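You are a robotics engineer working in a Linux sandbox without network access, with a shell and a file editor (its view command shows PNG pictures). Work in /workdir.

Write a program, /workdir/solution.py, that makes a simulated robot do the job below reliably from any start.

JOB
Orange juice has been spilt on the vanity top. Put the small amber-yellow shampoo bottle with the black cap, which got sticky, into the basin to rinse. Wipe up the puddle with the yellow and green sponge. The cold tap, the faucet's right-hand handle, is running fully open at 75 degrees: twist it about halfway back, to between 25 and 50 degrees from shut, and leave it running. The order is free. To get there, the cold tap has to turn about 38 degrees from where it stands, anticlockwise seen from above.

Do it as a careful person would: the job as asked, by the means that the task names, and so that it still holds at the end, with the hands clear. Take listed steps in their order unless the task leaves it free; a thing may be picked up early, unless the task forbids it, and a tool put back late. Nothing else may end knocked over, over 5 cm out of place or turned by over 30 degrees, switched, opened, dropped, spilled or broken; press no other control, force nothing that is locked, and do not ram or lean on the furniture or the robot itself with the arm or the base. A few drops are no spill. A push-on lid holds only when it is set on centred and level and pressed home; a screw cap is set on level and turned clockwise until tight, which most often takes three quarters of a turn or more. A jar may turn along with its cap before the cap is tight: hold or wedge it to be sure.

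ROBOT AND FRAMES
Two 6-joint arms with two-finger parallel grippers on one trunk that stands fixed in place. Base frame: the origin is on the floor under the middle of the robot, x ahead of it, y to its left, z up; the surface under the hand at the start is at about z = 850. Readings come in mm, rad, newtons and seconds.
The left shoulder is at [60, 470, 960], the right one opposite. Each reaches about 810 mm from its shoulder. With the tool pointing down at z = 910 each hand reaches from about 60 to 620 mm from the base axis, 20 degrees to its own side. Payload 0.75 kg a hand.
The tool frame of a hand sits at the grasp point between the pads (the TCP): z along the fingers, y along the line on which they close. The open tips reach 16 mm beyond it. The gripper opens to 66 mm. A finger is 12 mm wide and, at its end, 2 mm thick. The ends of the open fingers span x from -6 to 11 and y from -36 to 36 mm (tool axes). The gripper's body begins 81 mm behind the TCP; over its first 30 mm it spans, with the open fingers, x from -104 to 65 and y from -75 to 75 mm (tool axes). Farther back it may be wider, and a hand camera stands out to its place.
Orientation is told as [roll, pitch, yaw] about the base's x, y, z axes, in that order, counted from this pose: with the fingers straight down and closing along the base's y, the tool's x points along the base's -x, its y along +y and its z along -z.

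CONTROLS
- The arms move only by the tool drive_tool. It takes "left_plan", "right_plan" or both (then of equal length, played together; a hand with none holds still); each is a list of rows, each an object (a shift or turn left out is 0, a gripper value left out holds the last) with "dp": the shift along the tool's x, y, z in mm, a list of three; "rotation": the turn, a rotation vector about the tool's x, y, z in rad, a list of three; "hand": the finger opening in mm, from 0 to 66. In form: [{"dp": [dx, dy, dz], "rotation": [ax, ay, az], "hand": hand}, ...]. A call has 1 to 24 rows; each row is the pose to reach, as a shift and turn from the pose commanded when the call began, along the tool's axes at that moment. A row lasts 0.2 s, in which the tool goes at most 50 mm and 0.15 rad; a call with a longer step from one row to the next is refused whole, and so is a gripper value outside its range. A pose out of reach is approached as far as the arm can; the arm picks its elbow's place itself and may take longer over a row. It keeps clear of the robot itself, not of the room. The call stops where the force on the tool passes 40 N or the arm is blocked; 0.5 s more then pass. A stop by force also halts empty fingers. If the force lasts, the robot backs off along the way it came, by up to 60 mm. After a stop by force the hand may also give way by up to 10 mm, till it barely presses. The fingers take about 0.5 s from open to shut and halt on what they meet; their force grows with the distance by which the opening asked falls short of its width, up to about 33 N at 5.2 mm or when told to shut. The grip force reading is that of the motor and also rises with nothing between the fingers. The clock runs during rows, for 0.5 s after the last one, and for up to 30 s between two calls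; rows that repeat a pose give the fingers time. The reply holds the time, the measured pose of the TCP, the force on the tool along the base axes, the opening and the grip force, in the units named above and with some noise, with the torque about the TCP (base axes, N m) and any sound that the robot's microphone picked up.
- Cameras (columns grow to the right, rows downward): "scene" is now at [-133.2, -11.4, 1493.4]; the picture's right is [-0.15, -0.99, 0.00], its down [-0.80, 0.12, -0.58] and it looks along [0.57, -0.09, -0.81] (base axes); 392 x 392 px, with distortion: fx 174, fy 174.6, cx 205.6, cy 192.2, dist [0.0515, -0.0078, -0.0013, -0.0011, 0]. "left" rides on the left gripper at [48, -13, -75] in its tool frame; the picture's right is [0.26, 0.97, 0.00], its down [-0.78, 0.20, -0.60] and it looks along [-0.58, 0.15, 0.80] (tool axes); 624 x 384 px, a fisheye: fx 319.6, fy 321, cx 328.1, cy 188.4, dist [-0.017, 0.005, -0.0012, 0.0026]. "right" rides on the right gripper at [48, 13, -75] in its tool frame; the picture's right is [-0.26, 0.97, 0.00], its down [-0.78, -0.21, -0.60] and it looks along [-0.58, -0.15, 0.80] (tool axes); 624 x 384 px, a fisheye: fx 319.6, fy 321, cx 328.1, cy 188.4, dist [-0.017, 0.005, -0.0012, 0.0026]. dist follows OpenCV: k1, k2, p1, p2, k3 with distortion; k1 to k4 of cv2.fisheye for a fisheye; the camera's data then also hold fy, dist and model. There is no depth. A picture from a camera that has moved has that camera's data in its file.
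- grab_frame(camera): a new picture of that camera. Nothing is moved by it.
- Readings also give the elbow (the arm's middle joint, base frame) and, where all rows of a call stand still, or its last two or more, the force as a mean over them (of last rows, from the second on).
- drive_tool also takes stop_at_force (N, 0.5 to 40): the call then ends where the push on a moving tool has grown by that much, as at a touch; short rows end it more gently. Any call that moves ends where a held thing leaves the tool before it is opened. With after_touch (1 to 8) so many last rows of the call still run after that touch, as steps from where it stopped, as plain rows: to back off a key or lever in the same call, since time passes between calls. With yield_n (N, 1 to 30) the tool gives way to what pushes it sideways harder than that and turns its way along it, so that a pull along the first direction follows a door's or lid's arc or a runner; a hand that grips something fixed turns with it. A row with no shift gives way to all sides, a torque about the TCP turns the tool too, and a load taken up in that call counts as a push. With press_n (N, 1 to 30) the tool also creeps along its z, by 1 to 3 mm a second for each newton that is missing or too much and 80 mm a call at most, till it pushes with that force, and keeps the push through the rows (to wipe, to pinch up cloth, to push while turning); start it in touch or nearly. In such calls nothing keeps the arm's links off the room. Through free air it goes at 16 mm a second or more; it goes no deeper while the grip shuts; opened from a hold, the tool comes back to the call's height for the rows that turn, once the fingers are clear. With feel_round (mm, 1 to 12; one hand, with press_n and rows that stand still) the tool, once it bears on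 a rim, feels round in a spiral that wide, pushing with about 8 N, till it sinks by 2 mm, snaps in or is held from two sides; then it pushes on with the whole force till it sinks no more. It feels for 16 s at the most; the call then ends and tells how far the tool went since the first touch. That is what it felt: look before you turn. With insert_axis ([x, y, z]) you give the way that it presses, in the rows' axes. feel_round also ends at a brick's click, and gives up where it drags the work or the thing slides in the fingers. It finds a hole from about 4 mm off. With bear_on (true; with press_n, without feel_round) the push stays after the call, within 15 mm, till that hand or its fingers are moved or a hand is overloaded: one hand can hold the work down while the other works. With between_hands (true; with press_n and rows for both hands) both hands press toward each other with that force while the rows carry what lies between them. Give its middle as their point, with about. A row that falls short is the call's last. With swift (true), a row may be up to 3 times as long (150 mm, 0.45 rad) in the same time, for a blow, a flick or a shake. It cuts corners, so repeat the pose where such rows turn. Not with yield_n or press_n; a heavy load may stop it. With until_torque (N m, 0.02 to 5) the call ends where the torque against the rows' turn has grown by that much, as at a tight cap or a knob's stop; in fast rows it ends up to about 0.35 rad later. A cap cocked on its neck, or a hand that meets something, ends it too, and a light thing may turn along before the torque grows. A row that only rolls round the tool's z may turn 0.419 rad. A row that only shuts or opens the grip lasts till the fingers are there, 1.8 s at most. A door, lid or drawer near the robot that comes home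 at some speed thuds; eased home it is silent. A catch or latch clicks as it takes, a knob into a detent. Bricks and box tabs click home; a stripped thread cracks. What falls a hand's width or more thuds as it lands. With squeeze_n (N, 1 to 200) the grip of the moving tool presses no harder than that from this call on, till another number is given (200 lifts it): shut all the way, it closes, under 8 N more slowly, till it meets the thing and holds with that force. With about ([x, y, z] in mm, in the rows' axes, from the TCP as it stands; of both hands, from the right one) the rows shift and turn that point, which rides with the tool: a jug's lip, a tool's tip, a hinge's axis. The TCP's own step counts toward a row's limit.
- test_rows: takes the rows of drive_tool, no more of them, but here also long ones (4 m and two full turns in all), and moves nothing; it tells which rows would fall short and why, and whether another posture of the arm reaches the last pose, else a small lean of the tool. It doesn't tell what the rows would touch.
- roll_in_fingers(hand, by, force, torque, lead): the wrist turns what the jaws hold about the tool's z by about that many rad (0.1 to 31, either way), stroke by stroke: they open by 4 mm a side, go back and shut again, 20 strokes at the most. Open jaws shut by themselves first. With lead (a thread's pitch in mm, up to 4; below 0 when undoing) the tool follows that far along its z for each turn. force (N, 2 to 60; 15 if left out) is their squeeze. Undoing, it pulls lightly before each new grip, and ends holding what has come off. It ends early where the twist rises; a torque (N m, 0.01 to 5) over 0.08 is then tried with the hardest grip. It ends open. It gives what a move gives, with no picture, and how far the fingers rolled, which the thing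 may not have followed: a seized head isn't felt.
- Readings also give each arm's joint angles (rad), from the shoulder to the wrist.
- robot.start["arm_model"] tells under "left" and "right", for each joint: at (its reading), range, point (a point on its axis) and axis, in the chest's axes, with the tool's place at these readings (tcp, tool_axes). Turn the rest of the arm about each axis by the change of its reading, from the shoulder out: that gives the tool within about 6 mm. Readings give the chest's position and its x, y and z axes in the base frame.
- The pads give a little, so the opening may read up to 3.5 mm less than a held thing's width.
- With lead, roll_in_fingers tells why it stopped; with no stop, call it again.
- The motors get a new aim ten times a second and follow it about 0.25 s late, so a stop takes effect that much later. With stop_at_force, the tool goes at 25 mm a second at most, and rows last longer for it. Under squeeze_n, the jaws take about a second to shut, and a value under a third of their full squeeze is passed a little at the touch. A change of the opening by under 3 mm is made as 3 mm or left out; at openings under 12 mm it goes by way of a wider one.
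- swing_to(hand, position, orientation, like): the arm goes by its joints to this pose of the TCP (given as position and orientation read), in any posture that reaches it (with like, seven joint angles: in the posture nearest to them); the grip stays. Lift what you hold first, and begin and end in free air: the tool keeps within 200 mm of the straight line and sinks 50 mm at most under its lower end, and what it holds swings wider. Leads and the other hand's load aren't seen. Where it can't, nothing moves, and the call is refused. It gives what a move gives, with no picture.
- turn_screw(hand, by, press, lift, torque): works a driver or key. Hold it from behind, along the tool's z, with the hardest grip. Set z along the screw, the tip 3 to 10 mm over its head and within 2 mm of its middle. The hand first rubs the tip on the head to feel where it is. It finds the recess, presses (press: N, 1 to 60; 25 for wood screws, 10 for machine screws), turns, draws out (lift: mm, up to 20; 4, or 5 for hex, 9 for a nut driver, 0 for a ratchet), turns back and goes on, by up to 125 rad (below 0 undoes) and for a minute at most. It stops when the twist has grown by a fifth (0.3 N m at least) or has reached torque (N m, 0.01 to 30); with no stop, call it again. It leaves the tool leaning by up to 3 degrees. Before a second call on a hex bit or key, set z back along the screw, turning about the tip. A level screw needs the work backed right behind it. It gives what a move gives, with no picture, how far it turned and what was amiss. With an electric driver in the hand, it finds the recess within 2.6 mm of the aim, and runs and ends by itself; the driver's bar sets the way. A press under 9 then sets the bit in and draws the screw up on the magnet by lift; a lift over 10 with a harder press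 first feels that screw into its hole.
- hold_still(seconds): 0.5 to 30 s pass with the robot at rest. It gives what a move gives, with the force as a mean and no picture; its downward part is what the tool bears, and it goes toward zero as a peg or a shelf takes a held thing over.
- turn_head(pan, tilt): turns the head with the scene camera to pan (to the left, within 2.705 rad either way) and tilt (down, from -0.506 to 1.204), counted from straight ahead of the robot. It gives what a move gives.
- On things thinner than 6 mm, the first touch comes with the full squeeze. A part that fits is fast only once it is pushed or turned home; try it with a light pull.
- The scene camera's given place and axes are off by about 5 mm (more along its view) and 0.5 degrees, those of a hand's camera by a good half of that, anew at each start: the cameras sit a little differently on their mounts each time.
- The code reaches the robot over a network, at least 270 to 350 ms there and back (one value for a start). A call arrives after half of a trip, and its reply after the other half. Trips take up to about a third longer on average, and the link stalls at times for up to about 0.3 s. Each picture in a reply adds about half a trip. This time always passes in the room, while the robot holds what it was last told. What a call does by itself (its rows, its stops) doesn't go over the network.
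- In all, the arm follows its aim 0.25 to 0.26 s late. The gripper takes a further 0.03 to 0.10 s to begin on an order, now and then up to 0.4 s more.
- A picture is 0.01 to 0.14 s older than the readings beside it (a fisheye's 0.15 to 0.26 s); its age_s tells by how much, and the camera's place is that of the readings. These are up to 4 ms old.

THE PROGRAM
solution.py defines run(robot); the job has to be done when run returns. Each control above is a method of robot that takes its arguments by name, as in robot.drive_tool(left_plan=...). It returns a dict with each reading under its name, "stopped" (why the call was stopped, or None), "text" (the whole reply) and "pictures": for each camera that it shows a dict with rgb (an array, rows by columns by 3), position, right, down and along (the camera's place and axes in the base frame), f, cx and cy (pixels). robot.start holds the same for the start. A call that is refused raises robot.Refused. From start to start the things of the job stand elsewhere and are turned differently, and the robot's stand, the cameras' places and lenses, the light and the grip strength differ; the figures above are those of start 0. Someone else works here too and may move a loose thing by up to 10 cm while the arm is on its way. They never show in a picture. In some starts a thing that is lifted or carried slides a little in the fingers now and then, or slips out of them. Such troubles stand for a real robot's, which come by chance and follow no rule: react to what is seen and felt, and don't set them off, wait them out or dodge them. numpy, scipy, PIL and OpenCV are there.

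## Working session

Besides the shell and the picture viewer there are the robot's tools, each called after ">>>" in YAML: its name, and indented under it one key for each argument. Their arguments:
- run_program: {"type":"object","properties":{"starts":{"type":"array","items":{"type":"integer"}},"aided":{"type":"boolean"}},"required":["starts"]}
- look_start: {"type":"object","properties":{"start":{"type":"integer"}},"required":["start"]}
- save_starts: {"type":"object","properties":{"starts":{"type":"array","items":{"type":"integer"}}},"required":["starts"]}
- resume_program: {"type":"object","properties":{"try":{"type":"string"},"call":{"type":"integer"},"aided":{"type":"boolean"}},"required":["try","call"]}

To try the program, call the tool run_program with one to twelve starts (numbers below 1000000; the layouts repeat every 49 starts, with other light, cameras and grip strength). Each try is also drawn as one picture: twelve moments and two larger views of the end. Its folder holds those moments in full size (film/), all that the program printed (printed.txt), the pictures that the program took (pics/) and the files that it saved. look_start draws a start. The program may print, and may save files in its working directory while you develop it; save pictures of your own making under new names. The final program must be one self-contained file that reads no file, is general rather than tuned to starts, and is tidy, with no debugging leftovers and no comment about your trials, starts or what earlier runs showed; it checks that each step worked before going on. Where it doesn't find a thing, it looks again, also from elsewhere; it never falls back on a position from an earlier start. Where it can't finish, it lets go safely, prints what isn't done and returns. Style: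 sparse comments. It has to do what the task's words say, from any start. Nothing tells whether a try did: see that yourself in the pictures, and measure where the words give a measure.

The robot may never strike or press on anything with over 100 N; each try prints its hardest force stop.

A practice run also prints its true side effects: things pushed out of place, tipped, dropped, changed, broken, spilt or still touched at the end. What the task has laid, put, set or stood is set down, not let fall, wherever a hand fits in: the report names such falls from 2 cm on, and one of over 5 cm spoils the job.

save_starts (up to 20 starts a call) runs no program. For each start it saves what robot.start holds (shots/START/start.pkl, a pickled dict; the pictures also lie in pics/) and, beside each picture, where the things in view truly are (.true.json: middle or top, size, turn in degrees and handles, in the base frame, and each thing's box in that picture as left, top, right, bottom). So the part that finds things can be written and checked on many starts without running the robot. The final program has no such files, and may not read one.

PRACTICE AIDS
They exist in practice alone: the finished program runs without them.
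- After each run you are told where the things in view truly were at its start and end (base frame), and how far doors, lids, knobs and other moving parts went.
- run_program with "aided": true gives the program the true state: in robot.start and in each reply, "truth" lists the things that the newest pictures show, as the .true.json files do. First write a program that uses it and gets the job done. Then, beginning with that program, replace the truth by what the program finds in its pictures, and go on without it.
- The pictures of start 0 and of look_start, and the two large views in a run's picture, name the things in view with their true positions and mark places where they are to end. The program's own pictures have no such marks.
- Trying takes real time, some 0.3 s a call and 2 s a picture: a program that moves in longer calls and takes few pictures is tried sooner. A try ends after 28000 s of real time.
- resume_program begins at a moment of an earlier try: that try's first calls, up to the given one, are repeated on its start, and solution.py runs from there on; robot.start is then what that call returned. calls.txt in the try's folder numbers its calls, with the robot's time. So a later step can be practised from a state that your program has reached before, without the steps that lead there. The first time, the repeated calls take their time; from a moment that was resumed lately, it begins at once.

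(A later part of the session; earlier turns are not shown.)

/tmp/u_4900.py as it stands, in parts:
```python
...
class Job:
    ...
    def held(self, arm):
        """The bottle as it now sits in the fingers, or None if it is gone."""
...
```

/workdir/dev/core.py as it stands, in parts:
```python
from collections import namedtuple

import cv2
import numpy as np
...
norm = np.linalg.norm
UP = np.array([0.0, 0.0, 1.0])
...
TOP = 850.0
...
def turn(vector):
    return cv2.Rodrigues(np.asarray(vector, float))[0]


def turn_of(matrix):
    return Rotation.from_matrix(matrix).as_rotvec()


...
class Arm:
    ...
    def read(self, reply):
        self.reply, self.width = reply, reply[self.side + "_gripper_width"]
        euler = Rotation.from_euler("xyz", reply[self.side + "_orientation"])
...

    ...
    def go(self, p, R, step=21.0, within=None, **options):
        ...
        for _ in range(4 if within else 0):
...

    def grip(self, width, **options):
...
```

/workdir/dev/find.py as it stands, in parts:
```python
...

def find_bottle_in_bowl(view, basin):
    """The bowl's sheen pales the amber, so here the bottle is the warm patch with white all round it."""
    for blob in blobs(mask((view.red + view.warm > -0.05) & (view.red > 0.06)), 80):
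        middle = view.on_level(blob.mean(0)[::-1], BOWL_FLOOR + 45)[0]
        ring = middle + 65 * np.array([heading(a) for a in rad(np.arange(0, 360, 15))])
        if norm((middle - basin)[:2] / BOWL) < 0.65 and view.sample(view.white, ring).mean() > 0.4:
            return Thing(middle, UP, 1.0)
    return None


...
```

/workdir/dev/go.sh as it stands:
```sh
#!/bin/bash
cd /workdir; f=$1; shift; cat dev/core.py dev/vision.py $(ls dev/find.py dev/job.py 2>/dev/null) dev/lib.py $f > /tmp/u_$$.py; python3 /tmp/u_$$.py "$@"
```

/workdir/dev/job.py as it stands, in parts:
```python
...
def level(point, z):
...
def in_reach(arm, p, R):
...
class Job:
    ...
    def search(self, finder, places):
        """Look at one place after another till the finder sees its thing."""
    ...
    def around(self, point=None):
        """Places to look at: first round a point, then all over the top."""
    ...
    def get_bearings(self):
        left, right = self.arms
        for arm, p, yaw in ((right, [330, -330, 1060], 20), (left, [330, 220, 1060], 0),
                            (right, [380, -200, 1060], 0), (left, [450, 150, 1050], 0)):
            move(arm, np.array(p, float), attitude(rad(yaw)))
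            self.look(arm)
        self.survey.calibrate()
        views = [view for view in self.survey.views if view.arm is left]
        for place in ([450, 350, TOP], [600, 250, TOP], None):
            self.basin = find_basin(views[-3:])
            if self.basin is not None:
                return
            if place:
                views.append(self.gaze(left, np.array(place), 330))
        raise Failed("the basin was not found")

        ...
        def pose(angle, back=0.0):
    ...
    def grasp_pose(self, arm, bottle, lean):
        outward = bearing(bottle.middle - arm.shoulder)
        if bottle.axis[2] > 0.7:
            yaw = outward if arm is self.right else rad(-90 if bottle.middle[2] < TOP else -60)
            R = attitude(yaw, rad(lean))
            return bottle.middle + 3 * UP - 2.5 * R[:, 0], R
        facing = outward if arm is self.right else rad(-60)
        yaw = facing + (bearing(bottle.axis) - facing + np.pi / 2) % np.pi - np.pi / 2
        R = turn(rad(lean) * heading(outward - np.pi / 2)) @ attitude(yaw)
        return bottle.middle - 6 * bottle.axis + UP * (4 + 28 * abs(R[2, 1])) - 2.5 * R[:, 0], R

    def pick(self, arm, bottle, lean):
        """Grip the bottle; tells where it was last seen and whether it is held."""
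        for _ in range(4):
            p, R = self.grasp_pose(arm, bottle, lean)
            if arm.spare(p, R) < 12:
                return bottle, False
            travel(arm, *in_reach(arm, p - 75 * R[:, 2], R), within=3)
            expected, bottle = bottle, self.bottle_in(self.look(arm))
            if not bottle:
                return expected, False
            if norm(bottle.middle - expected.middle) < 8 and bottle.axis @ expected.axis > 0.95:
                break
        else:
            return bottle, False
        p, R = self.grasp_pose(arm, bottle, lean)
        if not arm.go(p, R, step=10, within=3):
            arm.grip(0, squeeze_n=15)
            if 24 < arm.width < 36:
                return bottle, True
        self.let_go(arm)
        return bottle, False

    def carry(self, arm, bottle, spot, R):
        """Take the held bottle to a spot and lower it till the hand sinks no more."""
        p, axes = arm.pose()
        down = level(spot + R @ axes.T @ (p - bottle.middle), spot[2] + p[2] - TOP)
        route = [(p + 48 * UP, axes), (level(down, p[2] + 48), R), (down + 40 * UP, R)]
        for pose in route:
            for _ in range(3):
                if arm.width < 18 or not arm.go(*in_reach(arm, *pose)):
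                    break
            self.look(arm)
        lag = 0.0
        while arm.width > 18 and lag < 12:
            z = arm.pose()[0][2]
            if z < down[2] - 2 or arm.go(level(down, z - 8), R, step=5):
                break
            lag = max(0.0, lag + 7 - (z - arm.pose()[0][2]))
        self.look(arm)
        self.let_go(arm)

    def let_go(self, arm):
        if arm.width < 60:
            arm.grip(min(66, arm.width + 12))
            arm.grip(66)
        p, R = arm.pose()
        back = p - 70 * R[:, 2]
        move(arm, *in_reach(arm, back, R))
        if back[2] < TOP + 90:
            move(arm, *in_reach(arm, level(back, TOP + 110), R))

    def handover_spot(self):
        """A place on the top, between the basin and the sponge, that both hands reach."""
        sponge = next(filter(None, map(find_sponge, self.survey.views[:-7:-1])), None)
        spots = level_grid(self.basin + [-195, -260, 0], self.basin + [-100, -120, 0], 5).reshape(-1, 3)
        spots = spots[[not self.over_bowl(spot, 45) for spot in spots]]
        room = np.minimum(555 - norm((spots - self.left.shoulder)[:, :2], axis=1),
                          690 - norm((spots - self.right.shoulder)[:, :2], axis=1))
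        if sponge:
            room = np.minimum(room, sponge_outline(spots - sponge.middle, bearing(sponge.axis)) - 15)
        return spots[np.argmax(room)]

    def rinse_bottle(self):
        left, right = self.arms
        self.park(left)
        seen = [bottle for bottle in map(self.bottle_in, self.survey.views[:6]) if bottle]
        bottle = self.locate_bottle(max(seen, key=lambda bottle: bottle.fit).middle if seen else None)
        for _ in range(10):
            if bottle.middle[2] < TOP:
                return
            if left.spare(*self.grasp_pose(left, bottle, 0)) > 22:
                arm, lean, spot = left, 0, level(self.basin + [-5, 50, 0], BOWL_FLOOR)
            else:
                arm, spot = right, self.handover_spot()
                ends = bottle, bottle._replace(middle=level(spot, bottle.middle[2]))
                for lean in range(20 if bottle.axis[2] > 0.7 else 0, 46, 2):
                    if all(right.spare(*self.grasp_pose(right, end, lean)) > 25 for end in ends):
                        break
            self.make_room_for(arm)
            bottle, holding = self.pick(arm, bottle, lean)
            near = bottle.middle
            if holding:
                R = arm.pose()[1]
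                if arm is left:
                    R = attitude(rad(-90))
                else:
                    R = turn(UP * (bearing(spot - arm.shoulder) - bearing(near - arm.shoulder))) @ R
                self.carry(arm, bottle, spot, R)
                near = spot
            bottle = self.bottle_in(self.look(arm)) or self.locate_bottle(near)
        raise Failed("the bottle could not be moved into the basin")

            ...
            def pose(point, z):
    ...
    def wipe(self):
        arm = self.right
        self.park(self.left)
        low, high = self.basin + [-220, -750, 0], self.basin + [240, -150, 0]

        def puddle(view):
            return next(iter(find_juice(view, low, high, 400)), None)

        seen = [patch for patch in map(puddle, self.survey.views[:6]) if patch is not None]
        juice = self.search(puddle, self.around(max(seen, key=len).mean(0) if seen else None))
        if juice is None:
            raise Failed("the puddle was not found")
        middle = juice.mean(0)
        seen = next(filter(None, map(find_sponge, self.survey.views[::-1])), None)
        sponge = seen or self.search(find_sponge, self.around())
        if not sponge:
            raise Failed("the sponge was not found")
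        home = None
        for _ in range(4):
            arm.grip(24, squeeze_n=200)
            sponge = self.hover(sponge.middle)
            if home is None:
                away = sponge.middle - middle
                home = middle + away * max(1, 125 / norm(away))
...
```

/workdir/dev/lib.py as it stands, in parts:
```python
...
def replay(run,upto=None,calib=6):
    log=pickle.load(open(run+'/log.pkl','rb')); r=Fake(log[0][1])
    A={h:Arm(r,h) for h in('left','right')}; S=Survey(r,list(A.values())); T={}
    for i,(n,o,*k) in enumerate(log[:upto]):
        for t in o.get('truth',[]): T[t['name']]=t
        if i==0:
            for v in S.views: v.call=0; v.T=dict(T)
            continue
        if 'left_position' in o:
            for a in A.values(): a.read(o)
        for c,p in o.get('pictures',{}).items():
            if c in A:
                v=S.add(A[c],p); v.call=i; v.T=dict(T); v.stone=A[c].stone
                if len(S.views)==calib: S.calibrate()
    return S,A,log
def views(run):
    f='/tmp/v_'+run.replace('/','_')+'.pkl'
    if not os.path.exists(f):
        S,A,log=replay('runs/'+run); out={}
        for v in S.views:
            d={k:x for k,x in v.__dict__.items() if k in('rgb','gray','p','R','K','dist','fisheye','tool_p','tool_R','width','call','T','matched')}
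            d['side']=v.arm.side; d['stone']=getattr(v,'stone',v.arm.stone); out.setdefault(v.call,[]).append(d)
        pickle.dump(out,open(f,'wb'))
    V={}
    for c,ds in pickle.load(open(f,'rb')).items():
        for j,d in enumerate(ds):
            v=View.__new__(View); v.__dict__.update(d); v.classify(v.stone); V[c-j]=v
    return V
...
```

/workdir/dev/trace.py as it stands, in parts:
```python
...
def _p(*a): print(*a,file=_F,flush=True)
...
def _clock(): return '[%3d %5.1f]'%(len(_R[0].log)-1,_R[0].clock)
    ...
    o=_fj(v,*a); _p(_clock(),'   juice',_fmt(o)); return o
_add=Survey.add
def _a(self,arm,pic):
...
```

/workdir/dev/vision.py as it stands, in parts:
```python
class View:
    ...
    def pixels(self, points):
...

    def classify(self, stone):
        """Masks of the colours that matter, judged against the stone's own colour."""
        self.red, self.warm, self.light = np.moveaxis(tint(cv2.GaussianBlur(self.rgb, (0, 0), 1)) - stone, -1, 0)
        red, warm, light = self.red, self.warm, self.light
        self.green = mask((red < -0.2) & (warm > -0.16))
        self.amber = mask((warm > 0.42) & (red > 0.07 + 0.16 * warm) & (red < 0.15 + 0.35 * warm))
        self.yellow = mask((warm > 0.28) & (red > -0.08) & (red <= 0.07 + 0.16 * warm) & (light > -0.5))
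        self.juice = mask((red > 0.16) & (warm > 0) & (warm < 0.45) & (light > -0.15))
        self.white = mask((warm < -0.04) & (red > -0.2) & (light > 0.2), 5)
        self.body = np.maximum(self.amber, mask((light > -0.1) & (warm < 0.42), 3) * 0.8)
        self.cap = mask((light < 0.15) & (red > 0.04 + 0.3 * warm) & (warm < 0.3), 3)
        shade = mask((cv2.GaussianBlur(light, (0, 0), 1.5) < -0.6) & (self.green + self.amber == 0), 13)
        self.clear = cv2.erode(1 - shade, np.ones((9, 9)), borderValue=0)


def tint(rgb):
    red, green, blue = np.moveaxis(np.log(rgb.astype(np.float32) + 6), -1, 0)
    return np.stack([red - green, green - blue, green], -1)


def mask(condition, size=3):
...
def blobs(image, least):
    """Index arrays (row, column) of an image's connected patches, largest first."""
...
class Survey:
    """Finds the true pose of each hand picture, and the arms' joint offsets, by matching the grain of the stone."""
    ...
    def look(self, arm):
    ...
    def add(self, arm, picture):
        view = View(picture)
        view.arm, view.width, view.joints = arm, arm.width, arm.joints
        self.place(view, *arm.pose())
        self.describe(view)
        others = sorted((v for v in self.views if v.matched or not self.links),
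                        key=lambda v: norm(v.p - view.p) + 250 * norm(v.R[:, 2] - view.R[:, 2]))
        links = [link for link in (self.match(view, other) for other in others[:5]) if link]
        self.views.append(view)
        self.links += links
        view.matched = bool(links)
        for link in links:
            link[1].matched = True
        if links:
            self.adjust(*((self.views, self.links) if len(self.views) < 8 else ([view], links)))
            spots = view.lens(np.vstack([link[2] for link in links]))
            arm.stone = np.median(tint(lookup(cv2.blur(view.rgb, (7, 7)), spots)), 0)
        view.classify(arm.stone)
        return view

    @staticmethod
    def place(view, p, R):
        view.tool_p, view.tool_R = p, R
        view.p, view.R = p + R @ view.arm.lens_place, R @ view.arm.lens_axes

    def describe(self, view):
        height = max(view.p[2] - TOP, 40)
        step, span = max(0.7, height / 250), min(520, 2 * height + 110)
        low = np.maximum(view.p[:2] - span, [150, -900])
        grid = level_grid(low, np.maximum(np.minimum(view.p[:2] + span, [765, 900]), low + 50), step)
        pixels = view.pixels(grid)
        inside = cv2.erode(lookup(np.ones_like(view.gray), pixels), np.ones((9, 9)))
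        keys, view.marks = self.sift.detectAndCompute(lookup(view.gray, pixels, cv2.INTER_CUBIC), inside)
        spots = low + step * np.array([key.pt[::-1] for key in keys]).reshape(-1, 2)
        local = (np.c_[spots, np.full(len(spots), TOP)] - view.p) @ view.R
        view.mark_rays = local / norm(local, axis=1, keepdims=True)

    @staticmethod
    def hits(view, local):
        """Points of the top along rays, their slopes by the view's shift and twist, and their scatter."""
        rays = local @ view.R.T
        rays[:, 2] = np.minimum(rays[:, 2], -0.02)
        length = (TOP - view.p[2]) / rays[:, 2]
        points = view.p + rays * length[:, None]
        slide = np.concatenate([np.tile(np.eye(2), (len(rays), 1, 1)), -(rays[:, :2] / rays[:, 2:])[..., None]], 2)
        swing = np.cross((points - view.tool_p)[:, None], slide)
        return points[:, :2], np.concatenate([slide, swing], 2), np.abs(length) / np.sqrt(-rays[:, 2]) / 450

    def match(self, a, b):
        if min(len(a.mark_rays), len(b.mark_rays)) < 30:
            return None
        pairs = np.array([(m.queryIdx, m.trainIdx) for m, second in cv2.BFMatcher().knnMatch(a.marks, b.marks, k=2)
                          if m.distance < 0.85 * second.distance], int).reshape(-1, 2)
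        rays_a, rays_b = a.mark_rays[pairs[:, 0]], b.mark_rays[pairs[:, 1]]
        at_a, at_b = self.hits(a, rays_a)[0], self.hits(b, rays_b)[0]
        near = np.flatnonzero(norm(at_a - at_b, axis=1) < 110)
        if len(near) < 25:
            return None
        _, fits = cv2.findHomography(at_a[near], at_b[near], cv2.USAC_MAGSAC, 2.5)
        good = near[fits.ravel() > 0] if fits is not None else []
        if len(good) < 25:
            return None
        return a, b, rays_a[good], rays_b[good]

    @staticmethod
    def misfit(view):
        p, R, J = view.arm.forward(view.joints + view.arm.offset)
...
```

>>> run_program:
  starts: [1,4,5,6,7,8,9,10]
  aided: true

```text
start 1: the simulator could not run this start; take another

start 4: the simulator could not run this start; take another

start 5: the program ran to its end; ended at 383 s after 202 calls; force stops 0; side effects: none; picture: runs/020_start5/film.png
truly, at the start (base frame, mm): small shampoo bottle middle [363.0, -268.0, 893.0], turned 113.0 degrees; basin top [513.0, 270.0, 682.0], turned -90.0 degrees; sponge middle [390.0, -88.0, 866.0]; cold tap middle [720.0, 210.0, 915.0], turned to 75.0 degrees (shut 0.0, open 75.0); lid middle [363.0, -268.0, 932.0], turned 113.0 degrees; drain stopper middle [513.0, 270.0, 694.0], slid to 0.0 (shut 0.0, open 10.0); hot tap middle [745.0, 354.0, 915.0], turned to 0.0 degrees (shut 0.0, open 75.0); drain knob middle [774.0, 278.0, 930.0], slid to -0.0 (shut 0.0, open 30.0); sanitiser pump middle [763.0, 62.0, 1059.0], slid to -0.0 (shut 0.0, open 13.0); hand sanitiser bottle middle [767.0, 61.0, 941.0], turned -98.0 degrees
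truly, at the end (base frame, mm): small shampoo bottle middle [499.0, 317.0, 725.0], turned 104.0 degrees; basin top [513.0, 270.0, 682.0], turned -90.0 degrees; sponge middle [385.0, -92.0, 866.0]; cold tap middle [731.0, 195.0, 915.0], turned to 33.3 degrees (shut 0.0, open 75.0); lid middle [499.0, 317.0, 764.0], turned 104.0 degrees; drain stopper middle [513.0, 270.0, 694.0], slid to 0.0 (shut 0.0, open 10.0); hot tap middle [745.0, 354.0, 915.0], turned to 0.0 degrees (shut 0.0, open 75.0)
truly, parts that move: cold tap turns from 0 (shut) to 75 (open) degrees: 75 at the start, 33.3 to 75 on the way, 33.3 at the end; drain stopper slides from 0 (shut) to 10 (open) mm: 0 at the start, 0 to 0 on the way, 0 at the end; hot tap turns from 0 (shut) to 75 (open) degrees: 0 at the start, 0 to 0 on the way, 0 at the end; drain knob slides from 0 (shut) to 30 (open) mm: -0 at the start, -0 to -0 on the way, -0 at the end; sanitiser pump slides from 0 (shut) to 13 (open) mm: -0 at the start, -0 to -0 on the way, -0 at the end
[202 382.6] END cpu 71

start 6: the simulator could not run this start; take another

start 7: the program ran to its end; ended at 378 s after 203 calls; force stops 0; side effects: none; picture: runs/020_start7/film.png
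truly, at the start (base frame, mm): small shampoo bottle middle [413.0, -69.0, 893.0], turned 105.0 degrees; basin top [513.0, 270.0, 682.0], turned -90.0 degrees; sponge middle [515.0, -26.0, 866.0]; cold tap middle [720.0, 210.0, 915.0], turned to 75.0 degrees (shut 0.0, open 75.0); lid middle [413.0, -69.0, 932.0], turned 105.0 degrees; drain stopper middle [513.0, 270.0, 694.0], slid to 0.0 (shut 0.0, open 10.0)
truly, at the end (base frame, mm): small shampoo bottle middle [500.0, 317.0, 725.0], turned 102.0 degrees; basin top [513.0, 270.0, 682.0], turned -90.0 degrees; sponge middle [505.0, -24.0, 866.0]; cold tap middle [730.0, 196.0, 915.0], turned to 35.2 degrees (shut 0.0, open 75.0); lid middle [500.0, 317.0, 764.0], turned 102.0 degrees; drain stopper middle [513.0, 270.0, 694.0], slid to 0.0 (shut 0.0, open 10.0); hot tap middle [745.0, 354.0, 915.0], turned to 0.0 degrees (shut 0.0, open 75.0)
truly, parts that move: cold tap turns from 0 (shut) to 75 (open) degrees: 75 at the start, 35.2 to 75 on the way, 35.2 at the end; drain stopper slides from 0 (shut) to 10 (open) mm: 0 at the start, 0 to 0 on the way, 0 at the end; sanitiser pump slides from 0 (shut) to 13 (open) mm: -0 at the start, -0 to -0 on the way, -0 at the end; drain knob slides from 0 (shut) to 30 (open) mm: -0 at the start, -0 to -0 on the way, -0 at the end; hot tap turns from 0 (shut) to 75 (open) degrees: 0 at the start, 0 to 0 on the way, 0 at the end
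[203 378.1] END cpu 72

start 8: the program ran to its end; ended at 355 s after 191 calls; force stops 0; side effects: none; picture: runs/020_start8/film.png
truly, at the start (base frame, mm): small shampoo bottle middle [514.0, -119.0, 893.0], turned -150.0 degrees; basin top [513.0, 220.0, 682.0], turned -90.0 degrees; sponge middle [421.0, -95.0, 866.0]; cold tap middle [720.0, 160.0, 915.0], turned to 75.0 degrees (shut 0.0, open 75.0); lid middle [514.0, -119.0, 932.0], turned -150.0 degrees; drain stopper middle [513.0, 220.0, 694.0], slid to 0.0 (shut 0.0, open 10.0); hot tap middle [745.0, 304.0, 915.0], turned to 0.0 degrees (shut 0.0, open 75.0); drain knob middle [774.0, 228.0, 930.0], slid to -0.0 (shut 0.0, open 30.0)
truly, at the end (base frame, mm): small shampoo bottle middle [508.0, 269.0, 725.0], turned -166.0 degrees; basin top [513.0, 220.0, 682.0], turned -90.0 degrees; sponge middle [413.0, -98.0, 866.0]; cold tap middle [729.0, 146.0, 915.0], turned to 36.6 degrees (shut 0.0, open 75.0); lid middle [508.0, 269.0, 764.0], turned -166.0 degrees; drain stopper middle [513.0, 220.0, 694.0], slid to 0.0 (shut 0.0, open 10.0); hot tap middle [745.0, 304.0, 915.0], turned to 0.0 degrees (shut 0.0, open 75.0)
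truly, parts that move: cold tap turns from 0 (shut) to 75 (open) degrees: 75 at the start, 36.6 to 75 on the way, 36.6 at the end; drain stopper slides from 0 (shut) to 10 (open) mm: 0 at the start, 0 to 0 on the way, 0 at the end; hot tap turns from 0 (shut) to 75 (open) degrees: 0 at the start, 0 to 0 on the way, 0 at the end; drain knob slides from 0 (shut) to 30 (open) mm: -0 at the start, -0 to -0 on the way, -0 at the end; sanitiser pump slides from 0 (shut) to 13 (open) mm: -0 at the start, -0 to -0 on the way, -0 at the end
[191 354.6] END cpu 70

start 9: the program ran to its end; ended at 344 s after 191 calls; force stops 0; side effects: none; picture: runs/020_start9/film.png
truly, at the start (base frame, mm): small shampoo bottle middle [331.0, -193.0, 893.0], turned -101.0 degrees; basin top [513.0, 220.0, 682.0], turned -90.0 degrees; sponge middle [561.0, -82.0, 866.0]; cold tap middle [720.0, 160.0, 915.0], turned to 75.0 degrees (shut 0.0, open 75.0); lid middle [331.0, -193.0, 932.0], turned -101.0 degrees; drain stopper middle [513.0, 220.0, 694.0], slid to 0.0 (shut 0.0, open 10.0)
truly, at the end (base frame, mm): small shampoo bottle middle [505.0, 267.0, 725.0], turned -107.0 degrees; basin top [513.0, 220.0, 682.0], turned -90.0 degrees; sponge middle [555.0, -77.0, 866.0]; cold tap middle [728.0, 147.0, 915.0], turned to 41.7 degrees (shut 0.0, open 75.0); lid middle [505.0, 267.0, 764.0], turned -107.0 degrees; drain stopper middle [513.0, 220.0, 694.0], slid to 0.0 (shut 0.0, open 10.0); hot tap middle [745.0, 304.0, 915.0], turned to 0.0 degrees (shut 0.0, open 75.0)
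truly, parts that move: cold tap turns from 0 (shut) to 75 (open) degrees: 75 at the start, 41.7 to 75 on the way, 41.7 at the end; drain stopper slides from 0 (shut) to 10 (open) mm: 0 at the start, 0 to 0 on the way, 0 at the end; hot tap turns from 0 (shut) to 75 (open) degrees: 0 at the start, 0 to 0 on the way, 0 at the end; sanitiser pump slides from 0 (shut) to 13 (open) mm: -0 at the start, -0 to -0 on the way, -0 at the end; drain knob slides from 0 (shut) to 30 (open) mm: -0 at the start, -0 to -0 on the way, -0 at the end
[191 343.7] END cpu 74

start 10: the simulator could not run this start; take another
```

```bash
cd /workdir; ls runs | tail -12; for r in 1 4 6 10; do ls -la runs/020_start$r 2>&1 | head -8; tail -3 runs/020_start$r/trace.txt 2>/dev/null| cut -c1-200; done; free -m; df -h /workdir /tmp | cat; du -sh runs; ls -la runs/020_start5; nproc; uptime
```

```text
019_start17
019_start18
019_start2
019_start3
020_start1
020_start10
020_start4
020_start5
020_start6
020_start7
020_start8
020_start9
total 68
drwxr-xr-x  4 agent agent  4096 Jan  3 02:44 .
drwxr-xr-x 34 agent agent  4096 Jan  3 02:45 ..
drwxr-xr-x  2 agent agent  4096 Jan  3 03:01 .link
drwxr-xr-x  2 agent agent  4096 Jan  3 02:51 pics
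-rw-r--r--  1 agent agent     0 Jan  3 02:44 printed.txt
-rw-r--r--  1 agent agent 46035 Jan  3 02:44 solution.py
-rw-r--r--  1 agent agent  3283 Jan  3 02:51 trace.txt
[ 67 104.1] bottle_in (view(m1 p[ 283.2   -4.4 1014.4] res[-0.3 -1.  -0. ])) -> T([ 443.4 -211.2  866. ] [0.86 0.51 0.  ] 0.61) small ={'centre': [423.0, -219.0, 866.0], 'tilt': 90}
[ 67 104.1] locate_bottle ([317.  79. 850.]) -> T([ 443.4 -211.2  866. ] [0.86 0.51 0.  ] 0.61) small ={'centre': [423.0, -219.0, 866.0], 'tilt': 90}
[ 67 104.1] handover_spot () -> [317.  99. 850.] 
total 68
drwxr-xr-x  4 agent agent  4096 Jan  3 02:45 .
drwxr-xr-x 34 agent agent  4096 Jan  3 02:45 ..
drwxr-xr-x  2 agent agent  4096 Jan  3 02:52 .link
drwxr-xr-x  2 agent agent  4096 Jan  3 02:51 pics
-rw-r--r--  1 agent agent     0 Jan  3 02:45 printed.txt
-rw-r--r--  1 agent agent 46035 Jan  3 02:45 solution.py
-rw-r--r--  1 agent agent  2885 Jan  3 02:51 trace.txt
[ 59  93.3] let_go (R) -> None 
[ 59  93.3] carry (R T([ 354.9 -175.2  894. ] [0. 0. 1.] 0.93) [313.  79. 850.] R(yaw65 lean20)) -> None small ={'centre': [311.0, 81.0, 893.0], 'tilt': 0}
[ 60  93.3] bottle_in (view(m1 p[298.8  55.9 936.5] res[-1.2 -1.6  0.2])) -> T([314.5  80.8 894. ] [0. 0. 1.] 0.92) small ={'centre': [311.0, 81.0, 893.0], 'tilt': 0}
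total 68
drwxr-xr-x  4 agent agent  4096 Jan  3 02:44 .
drwxr-xr-x 34 agent agent  4096 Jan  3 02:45 ..
drwxr-xr-x  2 agent agent  4096 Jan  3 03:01 .link
drwxr-xr-x  2 agent agent  4096 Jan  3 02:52 pics
-rw-r--r--  1 agent agent     0 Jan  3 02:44 printed.txt
-rw-r--r--  1 agent agent 46035 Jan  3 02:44 solution.py
-rw-r--r--  1 agent agent  3475 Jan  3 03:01 trace.txt
[ 66 110.5] pick (L T([315.   76.5 894. ] [0. 0. 1.] 0.88) 0) -> (T([312.9  75.8 894. ] [0. 0. 1.] 0.68) True) small ={'centre': [314.0, 75.0, 893.0], 'tilt': 0}
[ 68 112.0]    inhand left w 29.7 tool [ 0.1 -0.1  1.5] small ={'centre': [314.0, 74.0, 939.0], 'tilt': 0}
[ 70 116.4]    inhand left w 29.7 tool [2.1 0.9 1.2] small ={'centre': [504.0, 269.0, 940.0], 'tilt': 1}
total 68
drwxr-xr-x  4 agent agent  4096 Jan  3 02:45 .
drwxr-xr-x 34 agent agent  4096 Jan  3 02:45 ..
drwxr-xr-x  2 agent agent  4096 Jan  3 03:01 .link
drwxr-xr-x  2 agent agent  4096 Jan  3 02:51 pics
-rw-r--r--  1 agent agent     0 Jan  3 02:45 printed.txt
-rw-r--r--  1 agent agent 46035 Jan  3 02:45 solution.py
-rw-r--r--  1 agent agent  3396 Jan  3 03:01 trace.txt
[ 54  87.9] handover_spot () -> [309.  78. 850.] 
[ 58  93.2] bottle_in (view(m1 p[320.7 -43.6 965. ] res[-0.2 -0.  -1. ])) -> T([335.9 -20.1 894. ] [0. 0. 1.] 0.87) small ={'centre': [338.0, -23.0, 893.0], 'tilt': 0}
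[ 60  99.8] pick (R T([335.4 -21.4 894. ] [0. 0. 1.] 0.88) 20) -> (T([335.9 -20.1 894. ] [0. 0. 1.] 0.87) True) small ={'centre': [338.0, -24.0, 893.0], 'tilt': 0}
               total        used        free      shared  buff/cache   available
Mem:            3984         339        3694          13         148        3645
Swap:              0           0           0
Filesystem      Size  Used Avail Use% Mounted on
/dev/vda        252G  3.6G   78G   5% /
/dev/vda        252G  3.6G   78G   5% /
1.1G	runs
total 32664
drwxr-xr-x  4 agent agent     4096 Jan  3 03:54 .
drwxr-xr-x 34 agent agent     4096 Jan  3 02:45 ..
-rw-r--r--  1 agent agent     4471 Jan  1  1970 calls.txt
drwxr-xr-x  2 agent agent     4096 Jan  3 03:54 film
-rw-r--r--  1 agent agent  1268144 Jan  1  1970 film.png
-rw-r--r--  1 agent agent 32090355 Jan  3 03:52 log.pkl
drwxr-xr-x  2 agent agent     4096 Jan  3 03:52 pics
-rw-r--r--  1 agent agent       23 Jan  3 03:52 printed.txt
-rw-r--r--  1 agent agent    46035 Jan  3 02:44 solution.py
-rw-r--r--  1 agent agent     6800 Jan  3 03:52 trace.txt
2
 04:12:09 up 17:07,  0 users,  load average: 0.04, 0.02, 0.13
```

```bash
cd /workdir; cat > dev/tr.sh <<'E'
#!/bin/bash
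# tr.sh pattern runs...
p=$1; shift
for r in "$@"; do echo "== $r"; grep -E "$p" /workdir/runs/$r/trace.txt | sed -E 's/small =//; s/cold t=//; s/sponge=//; s/.centre.: //; s/ \[0. 0. 1.\]/ up/g; s/ res\[[^]]*\]//; s/  +/ /g' | cut -c1-190; done
E
chmod +x dev/tr.sh; dev/tr.sh '^\[ *([3-9][0-9]|1[0-9][0-9]) ' 020_start1 020_start10 | grep -v "None {"; dev/tr.sh 'measure_tap|push_lever|STOP' 020_start{1,4,5,6,7,8,9,10}; dmesg 2>/dev/null | tail -5
```

```text
== 020_start1
[ 34 51.0] push_lever ([744.9 220.3 926. ] 179.5 226.0) -> 226.1 
[ 41 61.3] measure_tap ([744.9 220.3 926. ]) -> (T([744.4 219.8 926. ] [-0.6 -0.8 0. ] 0.48) 37.0) {[729.0, 196.0, 915.0], 'now': 38.5}
[ 42 66.4] bottle_in (view(m1 p[ 272.1 -97.6 1068. ])) -> T([ 460.4 -234.3 894. ] up 0.93) {[452.0, -236.0, 893.0], 'tilt': 0}
[ 42 66.4] bottle_in (view(m1 p[ 330.9 -325.2 1057.1])) -> T([ 462.2 -232.4 894. ] up 0.90) {[452.0, -236.0, 893.0], 'tilt': 0}
[ 42 66.4] bottle_in (view(m1 p[ 379.2 -202.4 1060.5])) -> T([ 461.4 -234.6 894. ] up 0.92) {[452.0, -236.0, 893.0], 'tilt': 0}
[ 44 68.9] bottle_in (view(m1 p[ 416.5 -238.8 1006.7])) -> T([ 461.9 -234.2 894. ] up 0.93) {[452.0, -236.0, 893.0], 'tilt': 0}
[ 44 68.9] locate_bottle ([ 460.4 -234.3 894. ]) -> T([ 461.9 -234.2 894. ] up 0.93) {[452.0, -236.0, 893.0], 'tilt': 0}
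[ 44 68.9] handover_spot () -> [317. 79. 850.] 
[ 46 71.8] bottle_in (view(m1 p[ 441.1 -243.8 970. ])) -> T([ 461.7 -232.4 894. ] up 0.95) {[452.0, -236.0, 893.0], 'tilt': 0}
[ 48 78.8] pick (R T([ 461.9 -234.2 894. ] up 0.93) 20) -> (T([ 461.7 -232.4 894. ] up 0.95) True) {[452.0, -237.0, 893.0], 'tilt': 0}
[ 50 80.3] inhand right w 29.6 tool [13.2 2.3 -0.7] {[452.0, -237.0, 937.0], 'tilt': 1}
[ 51 83.9] STOP right stopped in row 5 (right hand): the held thing left the tool; the comma [ 424.6 -145.3 944.9] [4.8, 6.2, 2.9] spare 142
[ 62 99.5] let_go (R) -> None 
[ 67 104.1] bottle_in (view(m1 p[ 283.2 -4.4 1014.4])) -> T([ 443.4 -211.2 866. ] [0.86 0.51 0. ] 0.61) {[423.0, -219.0, 866.0], 'tilt': 90}
[ 67 104.1] locate_bottle ([317. 79. 850.]) -> T([ 443.4 -211.2 866. ] [0.86 0.51 0. ] 0.61) {[423.0, -219.0, 866.0], 'tilt': 90}
[ 67 104.1] handover_spot () -> [317. 99. 850.] 
== 020_start10
[ 35 54.5] measure_tap ([741.8 219.4 925. ]) -> (T([743.4 220.3 925. ] [-0.53 -0.85 0. ] 0.47) 32.0) {[732.0, 195.0, 915.0], 'now': 31.0}
[ 36 59.6] bottle_in (view(m1 p[ 290.9 213.6 1140.3])) -> T([359.2 -91. 894. ] up 0.87) {[361.0, -91.0, 893.0], 'tilt': 0}
[ 36 59.6] bottle_in (view(m1 p[ 273.5 -97. 1071.9])) -> T([361.1 -88.8 894. ] up 0.78) {[361.0, -91.0, 893.0], 'tilt': 0}
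[ 36 59.6] bottle_in (view(m1 p[ 321.8 222.8 1061.4])) -> T([359. -90.2 894. ] up 0.74) {[361.0, -91.0, 893.0], 'tilt': 0}
[ 38 62.8] bottle_in (view(m1 p[ 322.1 -109.5 1007.9])) -> T([360.3 -88.5 894. ] up 0.79) {[361.0, -91.0, 893.0], 'tilt': 0}
[ 38 62.8] locate_bottle ([359.2 -91. 894. ]) -> T([360.3 -88.5 894. ] up 0.79) {[361.0, -91.0, 893.0], 'tilt': 0}
[ 38 62.8] handover_spot () -> [309. 78. 850.] 
[ 40 65.8] bottle_in (view(m1 p[ 345.6 -107.2 967.9])) -> T([359.2 -88.1 894. ] up 0.86) {[361.0, -91.0, 893.0], 'tilt': 0}
[ 42 72.3] pick (R T([360.3 -88.5 894. ] up 0.79) 20) -> (T([359.2 -88.1 894. ] up 0.86) True) {[362.0, -90.0, 893.0], 'tilt': 0}
[ 44 74.3] inhand right w 29.7 tool [15.3 -2.9 35.5] {[360.0, -93.0, 901.0], 'tilt': 1}
[ 45 78.4] STOP right stopped in row 6 (right hand): the held thing left the tool; the comma [327.4 21.8 947.3] [-4.4, -9.3, -2.7] spare 76
[ 51 85.5] let_go (R) -> None 
[ 54 87.9] bottle_in (view(m1 p[ 269.4 33.1 1008.2])) -> T([335.4 -21.4 894. ] up 0.88) {[338.0, -23.0, 893.0], 'tilt': 0}
[ 54 87.9] locate_bottle ([309. 78. 850.]) -> T([335.4 -21.4 894. ] up 0.88) {[338.0, -23.0, 893.0], 'tilt': 0}
[ 54 87.9] handover_spot () -> [309. 78. 850.] 
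[ 58 93.2] bottle_in (view(m1 p[320.7 -43.6 965. ])) -> T([335.9 -20.1 894. ] up 0.87) {[338.0, -23.0, 893.0], 'tilt': 0}
[ 60 99.8] pick (R T([335.4 -21.4 894. ] up 0.88) 20) -> (T([335.9 -20.1 894. ] up 0.87) True) {[338.0, -24.0, 893.0], 'tilt': 0}
== 020_start1
[ 15 23.9] measure_tap ([744. 211. 927.]) -> (T([744.9 220.3 926. ] [-0.96 -0.28 0. ] 0.54) 73.5) {[720.0, 210.0, 915.0], 'now': 75.0}
[ 34 51.0] push_lever ([744.9 220.3 926. ] 179.5 226.0) -> 226.1 
[ 41 61.3] measure_tap ([744.9 220.3 926. ]) -> (T([744.4 219.8 926. ] [-0.6 -0.8 0. ] 0.48) 37.0) {[729.0, 196.0, 915.0], 'now': 38.5}
[ 51 83.9] STOP right stopped in row 5 (right hand): the held thing left the tool; the comma [ 424.6 -145.3 944.9] [4.8, 6.2, 2.9] spare 142
== 020_start4
[ 15 23.0] measure_tap ([740. 211. 927.]) -> (T([743.7 214. 925. ] [-0.97 -0.25 0. ] 0.57) 75.5) {[720.0, 210.0, 915.0], 'now': 75.0}
[ 26 41.0] push_lever ([743.7 214. 925. ] 177.5 226.0) -> 226.9 
[ 33 51.0] measure_tap ([743.7 214. 925. ]) -> (T([736.9 214.9 930. ] [-0.55 -0.83 0. ] 0.46) 33.5) {[729.0, 196.0, 915.0], 'now': 36.5}
== 020_start5
[ 15 24.5] measure_tap ([732. 215. 927.]) -> (T([738.5 218. 925. ] [-0.97 -0.24 0. ] 0.56) 76.0) {[720.0, 210.0, 915.0], 'now': 75.0}
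[ 31 48.5] push_lever ([738.5 218. 925. ] 177.0 226.0) -> 227.5 
[ 38 58.8] measure_tap ([738.5 218. 925. ]) -> (T([733.8 219.6 929. ] [-0.53 -0.85 0. ] 0.47) 32.0) {[731.0, 195.0, 915.0], 'now': 33.3}
== 020_start6
[ 15 23.9] measure_tap ([740. 167. 927.]) -> (T([735.3 167.2 929. ] [-0.97 -0.25 0. ] 0.54) 75.5) {[720.0, 160.0, 915.0], 'now': 75.0}
[ 26 41.3] push_lever ([735.3 167.2 929. ] 177.5 226.0) -> 225.2 
[ 33 51.1] measure_tap ([735.3 167.2 929. ]) -> (T([741.8 167.4 925. ] [-0.69 -0.73 0. ] 0.50) 43.5) {[727.0, 148.0, 915.0], 'now': 44.1}
== 020_start7
[ 15 24.4] measure_tap ([736. 215. 927.]) -> (T([741.8 218.7 925. ] [-0.97 -0.26 0. ] 0.54) 75.0) {[720.0, 210.0, 915.0], 'now': 75.0}
[ 31 48.2] push_lever ([741.8 218.7 925. ] 178.0 226.0) -> 226.6 
[ 38 58.3] measure_tap ([741.8 218.7 925. ]) -> (T([742. 218.2 926. ] [-0.59 -0.8 0. ] 0.47) 36.5) {[730.0, 196.0, 915.0], 'now': 35.2}
== 020_start8
[ 15 22.5] measure_tap ([740. 167. 927.]) -> (T([741.6 166.5 926. ] [-0.97 -0.25 0. ] 0.53) 75.5) {[720.0, 160.0, 915.0], 'now': 75.0}
[ 27 41.0] push_lever ([741.6 166.5 926. ] 177.5 226.0) -> 227.8 
[ 34 50.4] measure_tap ([741.6 166.5 926. ]) -> (T([743.9 167.4 925. ] [-0.59 -0.8 0. ] 0.46) 36.5) {[729.0, 146.0, 915.0], 'now': 36.6}
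== 020_start9
[ 15 23.3] measure_tap ([728. 167. 927.]) -> (T([728.2 170.7 930. ] [-0.97 -0.23 0. ] 0.58) 76.5) {[720.0, 160.0, 915.0], 'now': 75.0}
[ 27 41.1] push_lever ([728.2 170.7 930. ] 176.5 226.0) -> 225.3 
[ 34 50.6] measure_tap ([728.2 170.7 930. ]) -> (T([731.2 172.3 928. ] [-0.66 -0.75 0. ] 0.50) 41.0) {[728.0, 147.0, 915.0], 'now': 41.7}
== 020_start10
[ 15 23.9] measure_tap ([736. 215. 927.]) -> (T([741.8 219.4 925. ] [-0.97 -0.22 0. ] 0.51) 77.0) {[720.0, 210.0, 915.0], 'now': 75.0}
[ 28 44.0] push_lever ([741.8 219.4 925. ] 176.0 226.0) -> 226.7 
[ 35 54.5] measure_tap ([741.8 219.4 925. ]) -> (T([743.4 220.3 925. ] [-0.53 -0.85 0. ] 0.47) 32.0) {[732.0, 195.0, 915.0], 'now': 31.0}
[ 45 78.4] STOP right stopped in row 6 (right hand): the held thing left the tool; the comma [327.4 21.8 947.3] [-4.4, -9.3, -2.7] spare 76
```

```bash
cd /workdir; python3 - <<'E'
s=open('dev/core.py').read()
s=s.replace("from collections import namedtuple\n","from collections import namedtuple\nfrom copy import copy\n")
open('dev/core.py','w').write(s)

s=open('dev/vision.py').read()
a=s.index("    def classify(self, stone):"); b=s.index("def tint(rgb):")
s=s[:a]+'''    def classified(self):
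        """A copy with masks of the colours that matter, judged against the stone's own colour."""
        view = copy(self)
        red, warm, light = np.moveaxis(tint(cv2.GaussianBlur(self.rgb, (0, 0), 1)) - self.stone, -1, 0)
        view.red, view.warm, view.light = red, warm, light
        view.green = mask((red < -0.2) & (warm > -0.16))
        view.amber = mask((warm > 0.42) & (red > 0.07 + 0.16 * warm) & (red < 0.15 + 0.35 * warm))
        view.tan = mask((red + warm > -0.05) & (red > 0.06))
        view.juice = mask((red > 0.16) & (warm > 0) & (warm < 0.45) & (light > -0.15))
        view.white = mask((warm < -0.04) & (red > -0.2) & (light > 0.2), 5)
        view.body = np.maximum(view.amber, mask((light > -0.1) & (warm < 0.42)) * 0.8)
        view.cap = mask((light < 0.15) & (red > 0.04 + 0.3 * warm) & (warm < 0.3))
        shade = mask((cv2.GaussianBlur(light, (0, 0), 1.5) < -0.6) & (view.green + view.amber == 0), 13)
        view.clear = cv2.erode(1 - shade, np.ones((9, 9)), borderValue=0)
        return view


'''+s[b:]
s=s.replace("        view.classify(arm.stone)\n        return view\n","        view.stone = arm.stone\n        return view.classified()\n")
s=s.replace('''    @staticmethod
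    def place(view, p, R):''','''    def recall(self, finder, which):
        """What the finder sees in a slice of the pictures taken so far."""
        found = (finder(view.classified()) for view in self.views[which])
        return [thing for thing in found if thing is not None]

    @staticmethod
    def place(view, p, R):''')
open('dev/vision.py','w').write(s)

s=open('dev/find.py').read()
s=s.replace("blobs(mask((view.red + view.warm > -0.05) & (view.red > 0.06)), 80)","blobs(view.tan, 80)")
s=s.replace('''def find_bottle_in_bowl(''','''def has_slid(before, after, bottle):
    """Whether the held bottle's amber shoulder has left its place between two pictures."""
    window = np.zeros_like(before.amber)
    cv2.circle(window, np.round(before.pixels(bottle.middle + 16 * bottle.axis)).astype(int).tolist(), 60, 1, -1)
    window *= before.amber
    return (window * (after.red + after.warm > 0.2)).sum() < 0.5 * window.sum()


def find_bottle_in_bowl(''')
open('dev/find.py','w').write(s)

s=open('dev/job.py').read()
s=s.replace("views = [view for view in self.survey.views if view.arm is left]","views = [view.classified() for view in self.survey.views if view.arm is left]")
s=s.replace("return bottle.middle + 3 * UP - 2.5 * R[:, 0], R","return bottle.middle - 10 * UP - 2.5 * R[:, 0], R")
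s=s.replace("p - 75 * R[:, 2], R), within=3)","p - 85 * R[:, 2], R), within=3)").replace("back = p - 70 * R[:, 2]","back = p - 85 * R[:, 2]")
s=s.replace("arm.grip(0, squeeze_n=15)","arm.grip(0, squeeze_n=200)")
a=s.index("    def carry(self"); b=s.index("    def let_go(self, arm):")
s=s[:a]+'''    @staticmethod
    def bring(arm, p, R, **options):
        """Move with the bottle; tells whether it is still held."""
        for _ in range(3):
            if not arm.go(*in_reach(arm, p, R), **options):
                break
            arm.grip(0)
            if arm.width < 18:
                break
        return arm.width > 18

    def carry(self, arm, bottle, spot, R):
        """Take the held bottle to a spot, just clear of the sponge's height, and set it down there."""
        p, axes = arm.pose()
        down = level(spot + R @ axes.T @ (p - bottle.middle), spot[2] + p[2] - TOP)
        gripped, height = self.look(arm), 45
        for share in np.linspace(0, 1, int(norm((down - p)[:2]) / 85) + 2):
            at, turned = level(p + share * (down - p), p[2]), turn(share * turn_of(R @ axes.T)) @ axes
            if not self.bring(arm, at + height * UP, turned, within=5):
                return
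            if height == 45 and has_slid(gripped, self.look(arm), bottle):
                if share == 0:
                    return self.lower(arm, p, axes)
                height = 70
                self.bring(arm, at + height * UP, turned)
        if spot[2] == TOP or self.bring(arm, down + height * UP, R):
            self.lower(arm, down, R)

    @staticmethod
    def lower(arm, down, R):
        """Sink in small steps till the bottle bears on the ground; the joints' friction would fool a force stop."""
        lag = 0.0
        for _ in range(15):
            z = arm.pose()[0][2]
            if arm.width < 18 or lag > 12 or z < down[2] - 2 or arm.go(level(down, z - 8), R, step=5):
                return
            lag = max(0.0, lag + 7 - (z - arm.pose()[0][2]))

'''+s[b:]
s=s.replace("sponge = next(filter(None, map(find_sponge, self.survey.views[:-7:-1])), None)","sponges = self.survey.recall(find_sponge, slice(6)) + self.survey.recall(find_sponge, slice(-2, None))")
s=s.replace('''        if sponge:
            room = np.minimum(room, sponge''','''        for sponge in sponges[-1:]:
            room = np.minimum(room, sponge''')
s=s.replace("seen = [bottle for bottle in map(self.bottle_in, self.survey.views[:6]) if bottle]","seen = self.survey.recall(self.bottle_in, slice(6))")
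s=s.replace("                near = spot\n","                near = arm.pose()[0]\n                self.let_go(arm)\n")
s=s.replace("seen = [patch for patch in map(puddle, self.survey.views[:6]) if patch is not None]","seen = self.survey.recall(puddle, slice(6))")
s=s.replace('''        seen = next(filter(None, map(find_sponge, self.survey.views[::-1])), None)
        sponge = seen or self.search(find_sponge, self.around())
''','''        seen = self.survey.recall(find_sponge, slice(6)) + self.survey.recall(find_sponge, slice(-1, None))
        sponge = seen[-1] if seen else self.search(find_sponge, self.around())
''')
open('dev/job.py','w').write(s)

s=open('dev/trace.py').read()
s=s.replace("_add=Survey.add","""_hs=has_slid
def has_slid(*a):
    o=_hs(*a)
    if o: _p(_clock(),'   SLID')
    return o
_add=Survey.add""")
open('dev/trace.py','w').write(s)
s=open('dev/lib.py').read()
s=s.replace("v=S.add(A[c],p); v.call=i","S.add(A[c],p); v=S.views[-1]; v.call=i").replace("v.classify(v.stone); V[c-j]=v","V[c-j]=v")
open('dev/lib.py','w').write(s)
E
cat > dev/head.py <<'E'
import os
os.environ["OMP_NUM_THREADS"]=os.environ["OPENBLAS_NUM_THREADS"]="1"
import cv2; cv2.setNumThreads(1)
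E
cat > dev/mk.sh <<'E'
#!/bin/bash
cd /workdir; cat ${1:+dev/head.py} dev/core.py dev/vision.py dev/find.py dev/job.py "$@" > solution.py; python3 -c "import ast;ast.parse(open('solution.py').read())"; wc -l solution.py
E
dev/mk.sh dev/trace.py
```

```text
1039 solution.py
```

>>> run_program:
  starts: [1,10]
  aided: true

```text
start 1: the program ran to its end; ended at 330 s after 202 calls; force stops 0; side effects: none; picture: runs/021_start1/film.png
truly, at the start (base frame, mm): small shampoo bottle middle [452.0, -236.0, 893.0], turned 104.0 degrees; basin top [513.0, 270.0, 682.0], turned -90.0 degrees; sponge middle [402.0, -27.0, 866.0]; cold tap middle [720.0, 210.0, 915.0], turned to 75.0 degrees (shut 0.0, open 75.0); lid middle [452.0, -236.0, 932.0], turned 104.0 degrees; drain stopper middle [513.0, 270.0, 694.0], slid to 0.0 (shut 0.0, open 10.0)
truly, at the end (base frame, mm): small shampoo bottle middle [511.0, 316.0, 725.0], turned 105.0 degrees; basin top [513.0, 270.0, 682.0], turned -90.0 degrees; sponge middle [396.0, -30.0, 866.0]; cold tap middle [728.0, 197.0, 915.0], turned to 40.3 degrees (shut 0.0, open 75.0); lid middle [511.0, 316.0, 764.0], turned 105.0 degrees; drain stopper middle [513.0, 270.0, 694.0], slid to 0.0 (shut 0.0, open 10.0); hot tap middle [745.0, 354.0, 915.0], turned to 0.0 degrees (shut 0.0, open 75.0)
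truly, parts that move: cold tap turns from 0 (shut) to 75 (open) degrees: 75 at the start, 40.3 to 75 on the way, 40.3 at the end; drain stopper slides from 0 (shut) to 10 (open) mm: 0 at the start, 0 to 0 on the way, 0 at the end; sanitiser pump slides from 0 (shut) to 13 (open) mm: -0 at the start, -0 to -0 on the way, -0 at the end; drain knob slides from 0 (shut) to 30 (open) mm: -0 at the start, -0 to -0 on the way, -0 at the end; hot tap turns from 0 (shut) to 75 (open) degrees: 0 at the start, 0 to 0 on the way, 0 at the end
[202 329.4] END cpu 27

start 10: the program ran to its end; ended at 325 s after 203 calls; force stops 0; side effects: none; picture: runs/021_start10/film.png
truly, at the start (base frame, mm): small shampoo bottle middle [361.0, -91.0, 893.0], turned -57.0 degrees; basin top [513.0, 270.0, 682.0], turned -90.0 degrees; sponge middle [525.0, -30.0, 866.0]; cold tap middle [720.0, 210.0, 915.0], turned to 75.0 degrees (shut 0.0, open 75.0); lid middle [361.0, -91.0, 932.0], turned -57.0 degrees
truly, at the end (base frame, mm): small shampoo bottle middle [501.0, 315.0, 725.0], turned -75.0 degrees; basin top [513.0, 270.0, 682.0], turned -90.0 degrees; sponge middle [520.0, -32.0, 866.0]; cold tap middle [729.0, 196.0, 915.0], turned to 37.7 degrees (shut 0.0, open 75.0); lid middle [501.0, 315.0, 764.0], turned -75.0 degrees; drain stopper middle [513.0, 270.0, 694.0], slid to 0.0 (shut 0.0, open 10.0); hot tap middle [745.0, 354.0, 915.0], turned to 0.0 degrees (shut 0.0, open 75.0)
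truly, parts that move: cold tap turns from 0 (shut) to 75 (open) degrees: 75 at the start, 37.7 to 75 on the way, 37.7 at the end; drain stopper slides from 0 (shut) to 10 (open) mm: 0 at the start, 0 to 0 on the way, 0 at the end; sanitiser pump slides from 0 (shut) to 13 (open) mm: -0 at the start, -0 to -0 on the way, -0 at the end; drain knob slides from 0 (shut) to 30 (open) mm: -0 at the start, -0 to -0 on the way, -0 at the end; hot tap turns from 0 (shut) to 75 (open) degrees: 0 at the start, 0 to 0 on the way, 0 at the end
[203 325.1] END cpu 24
```

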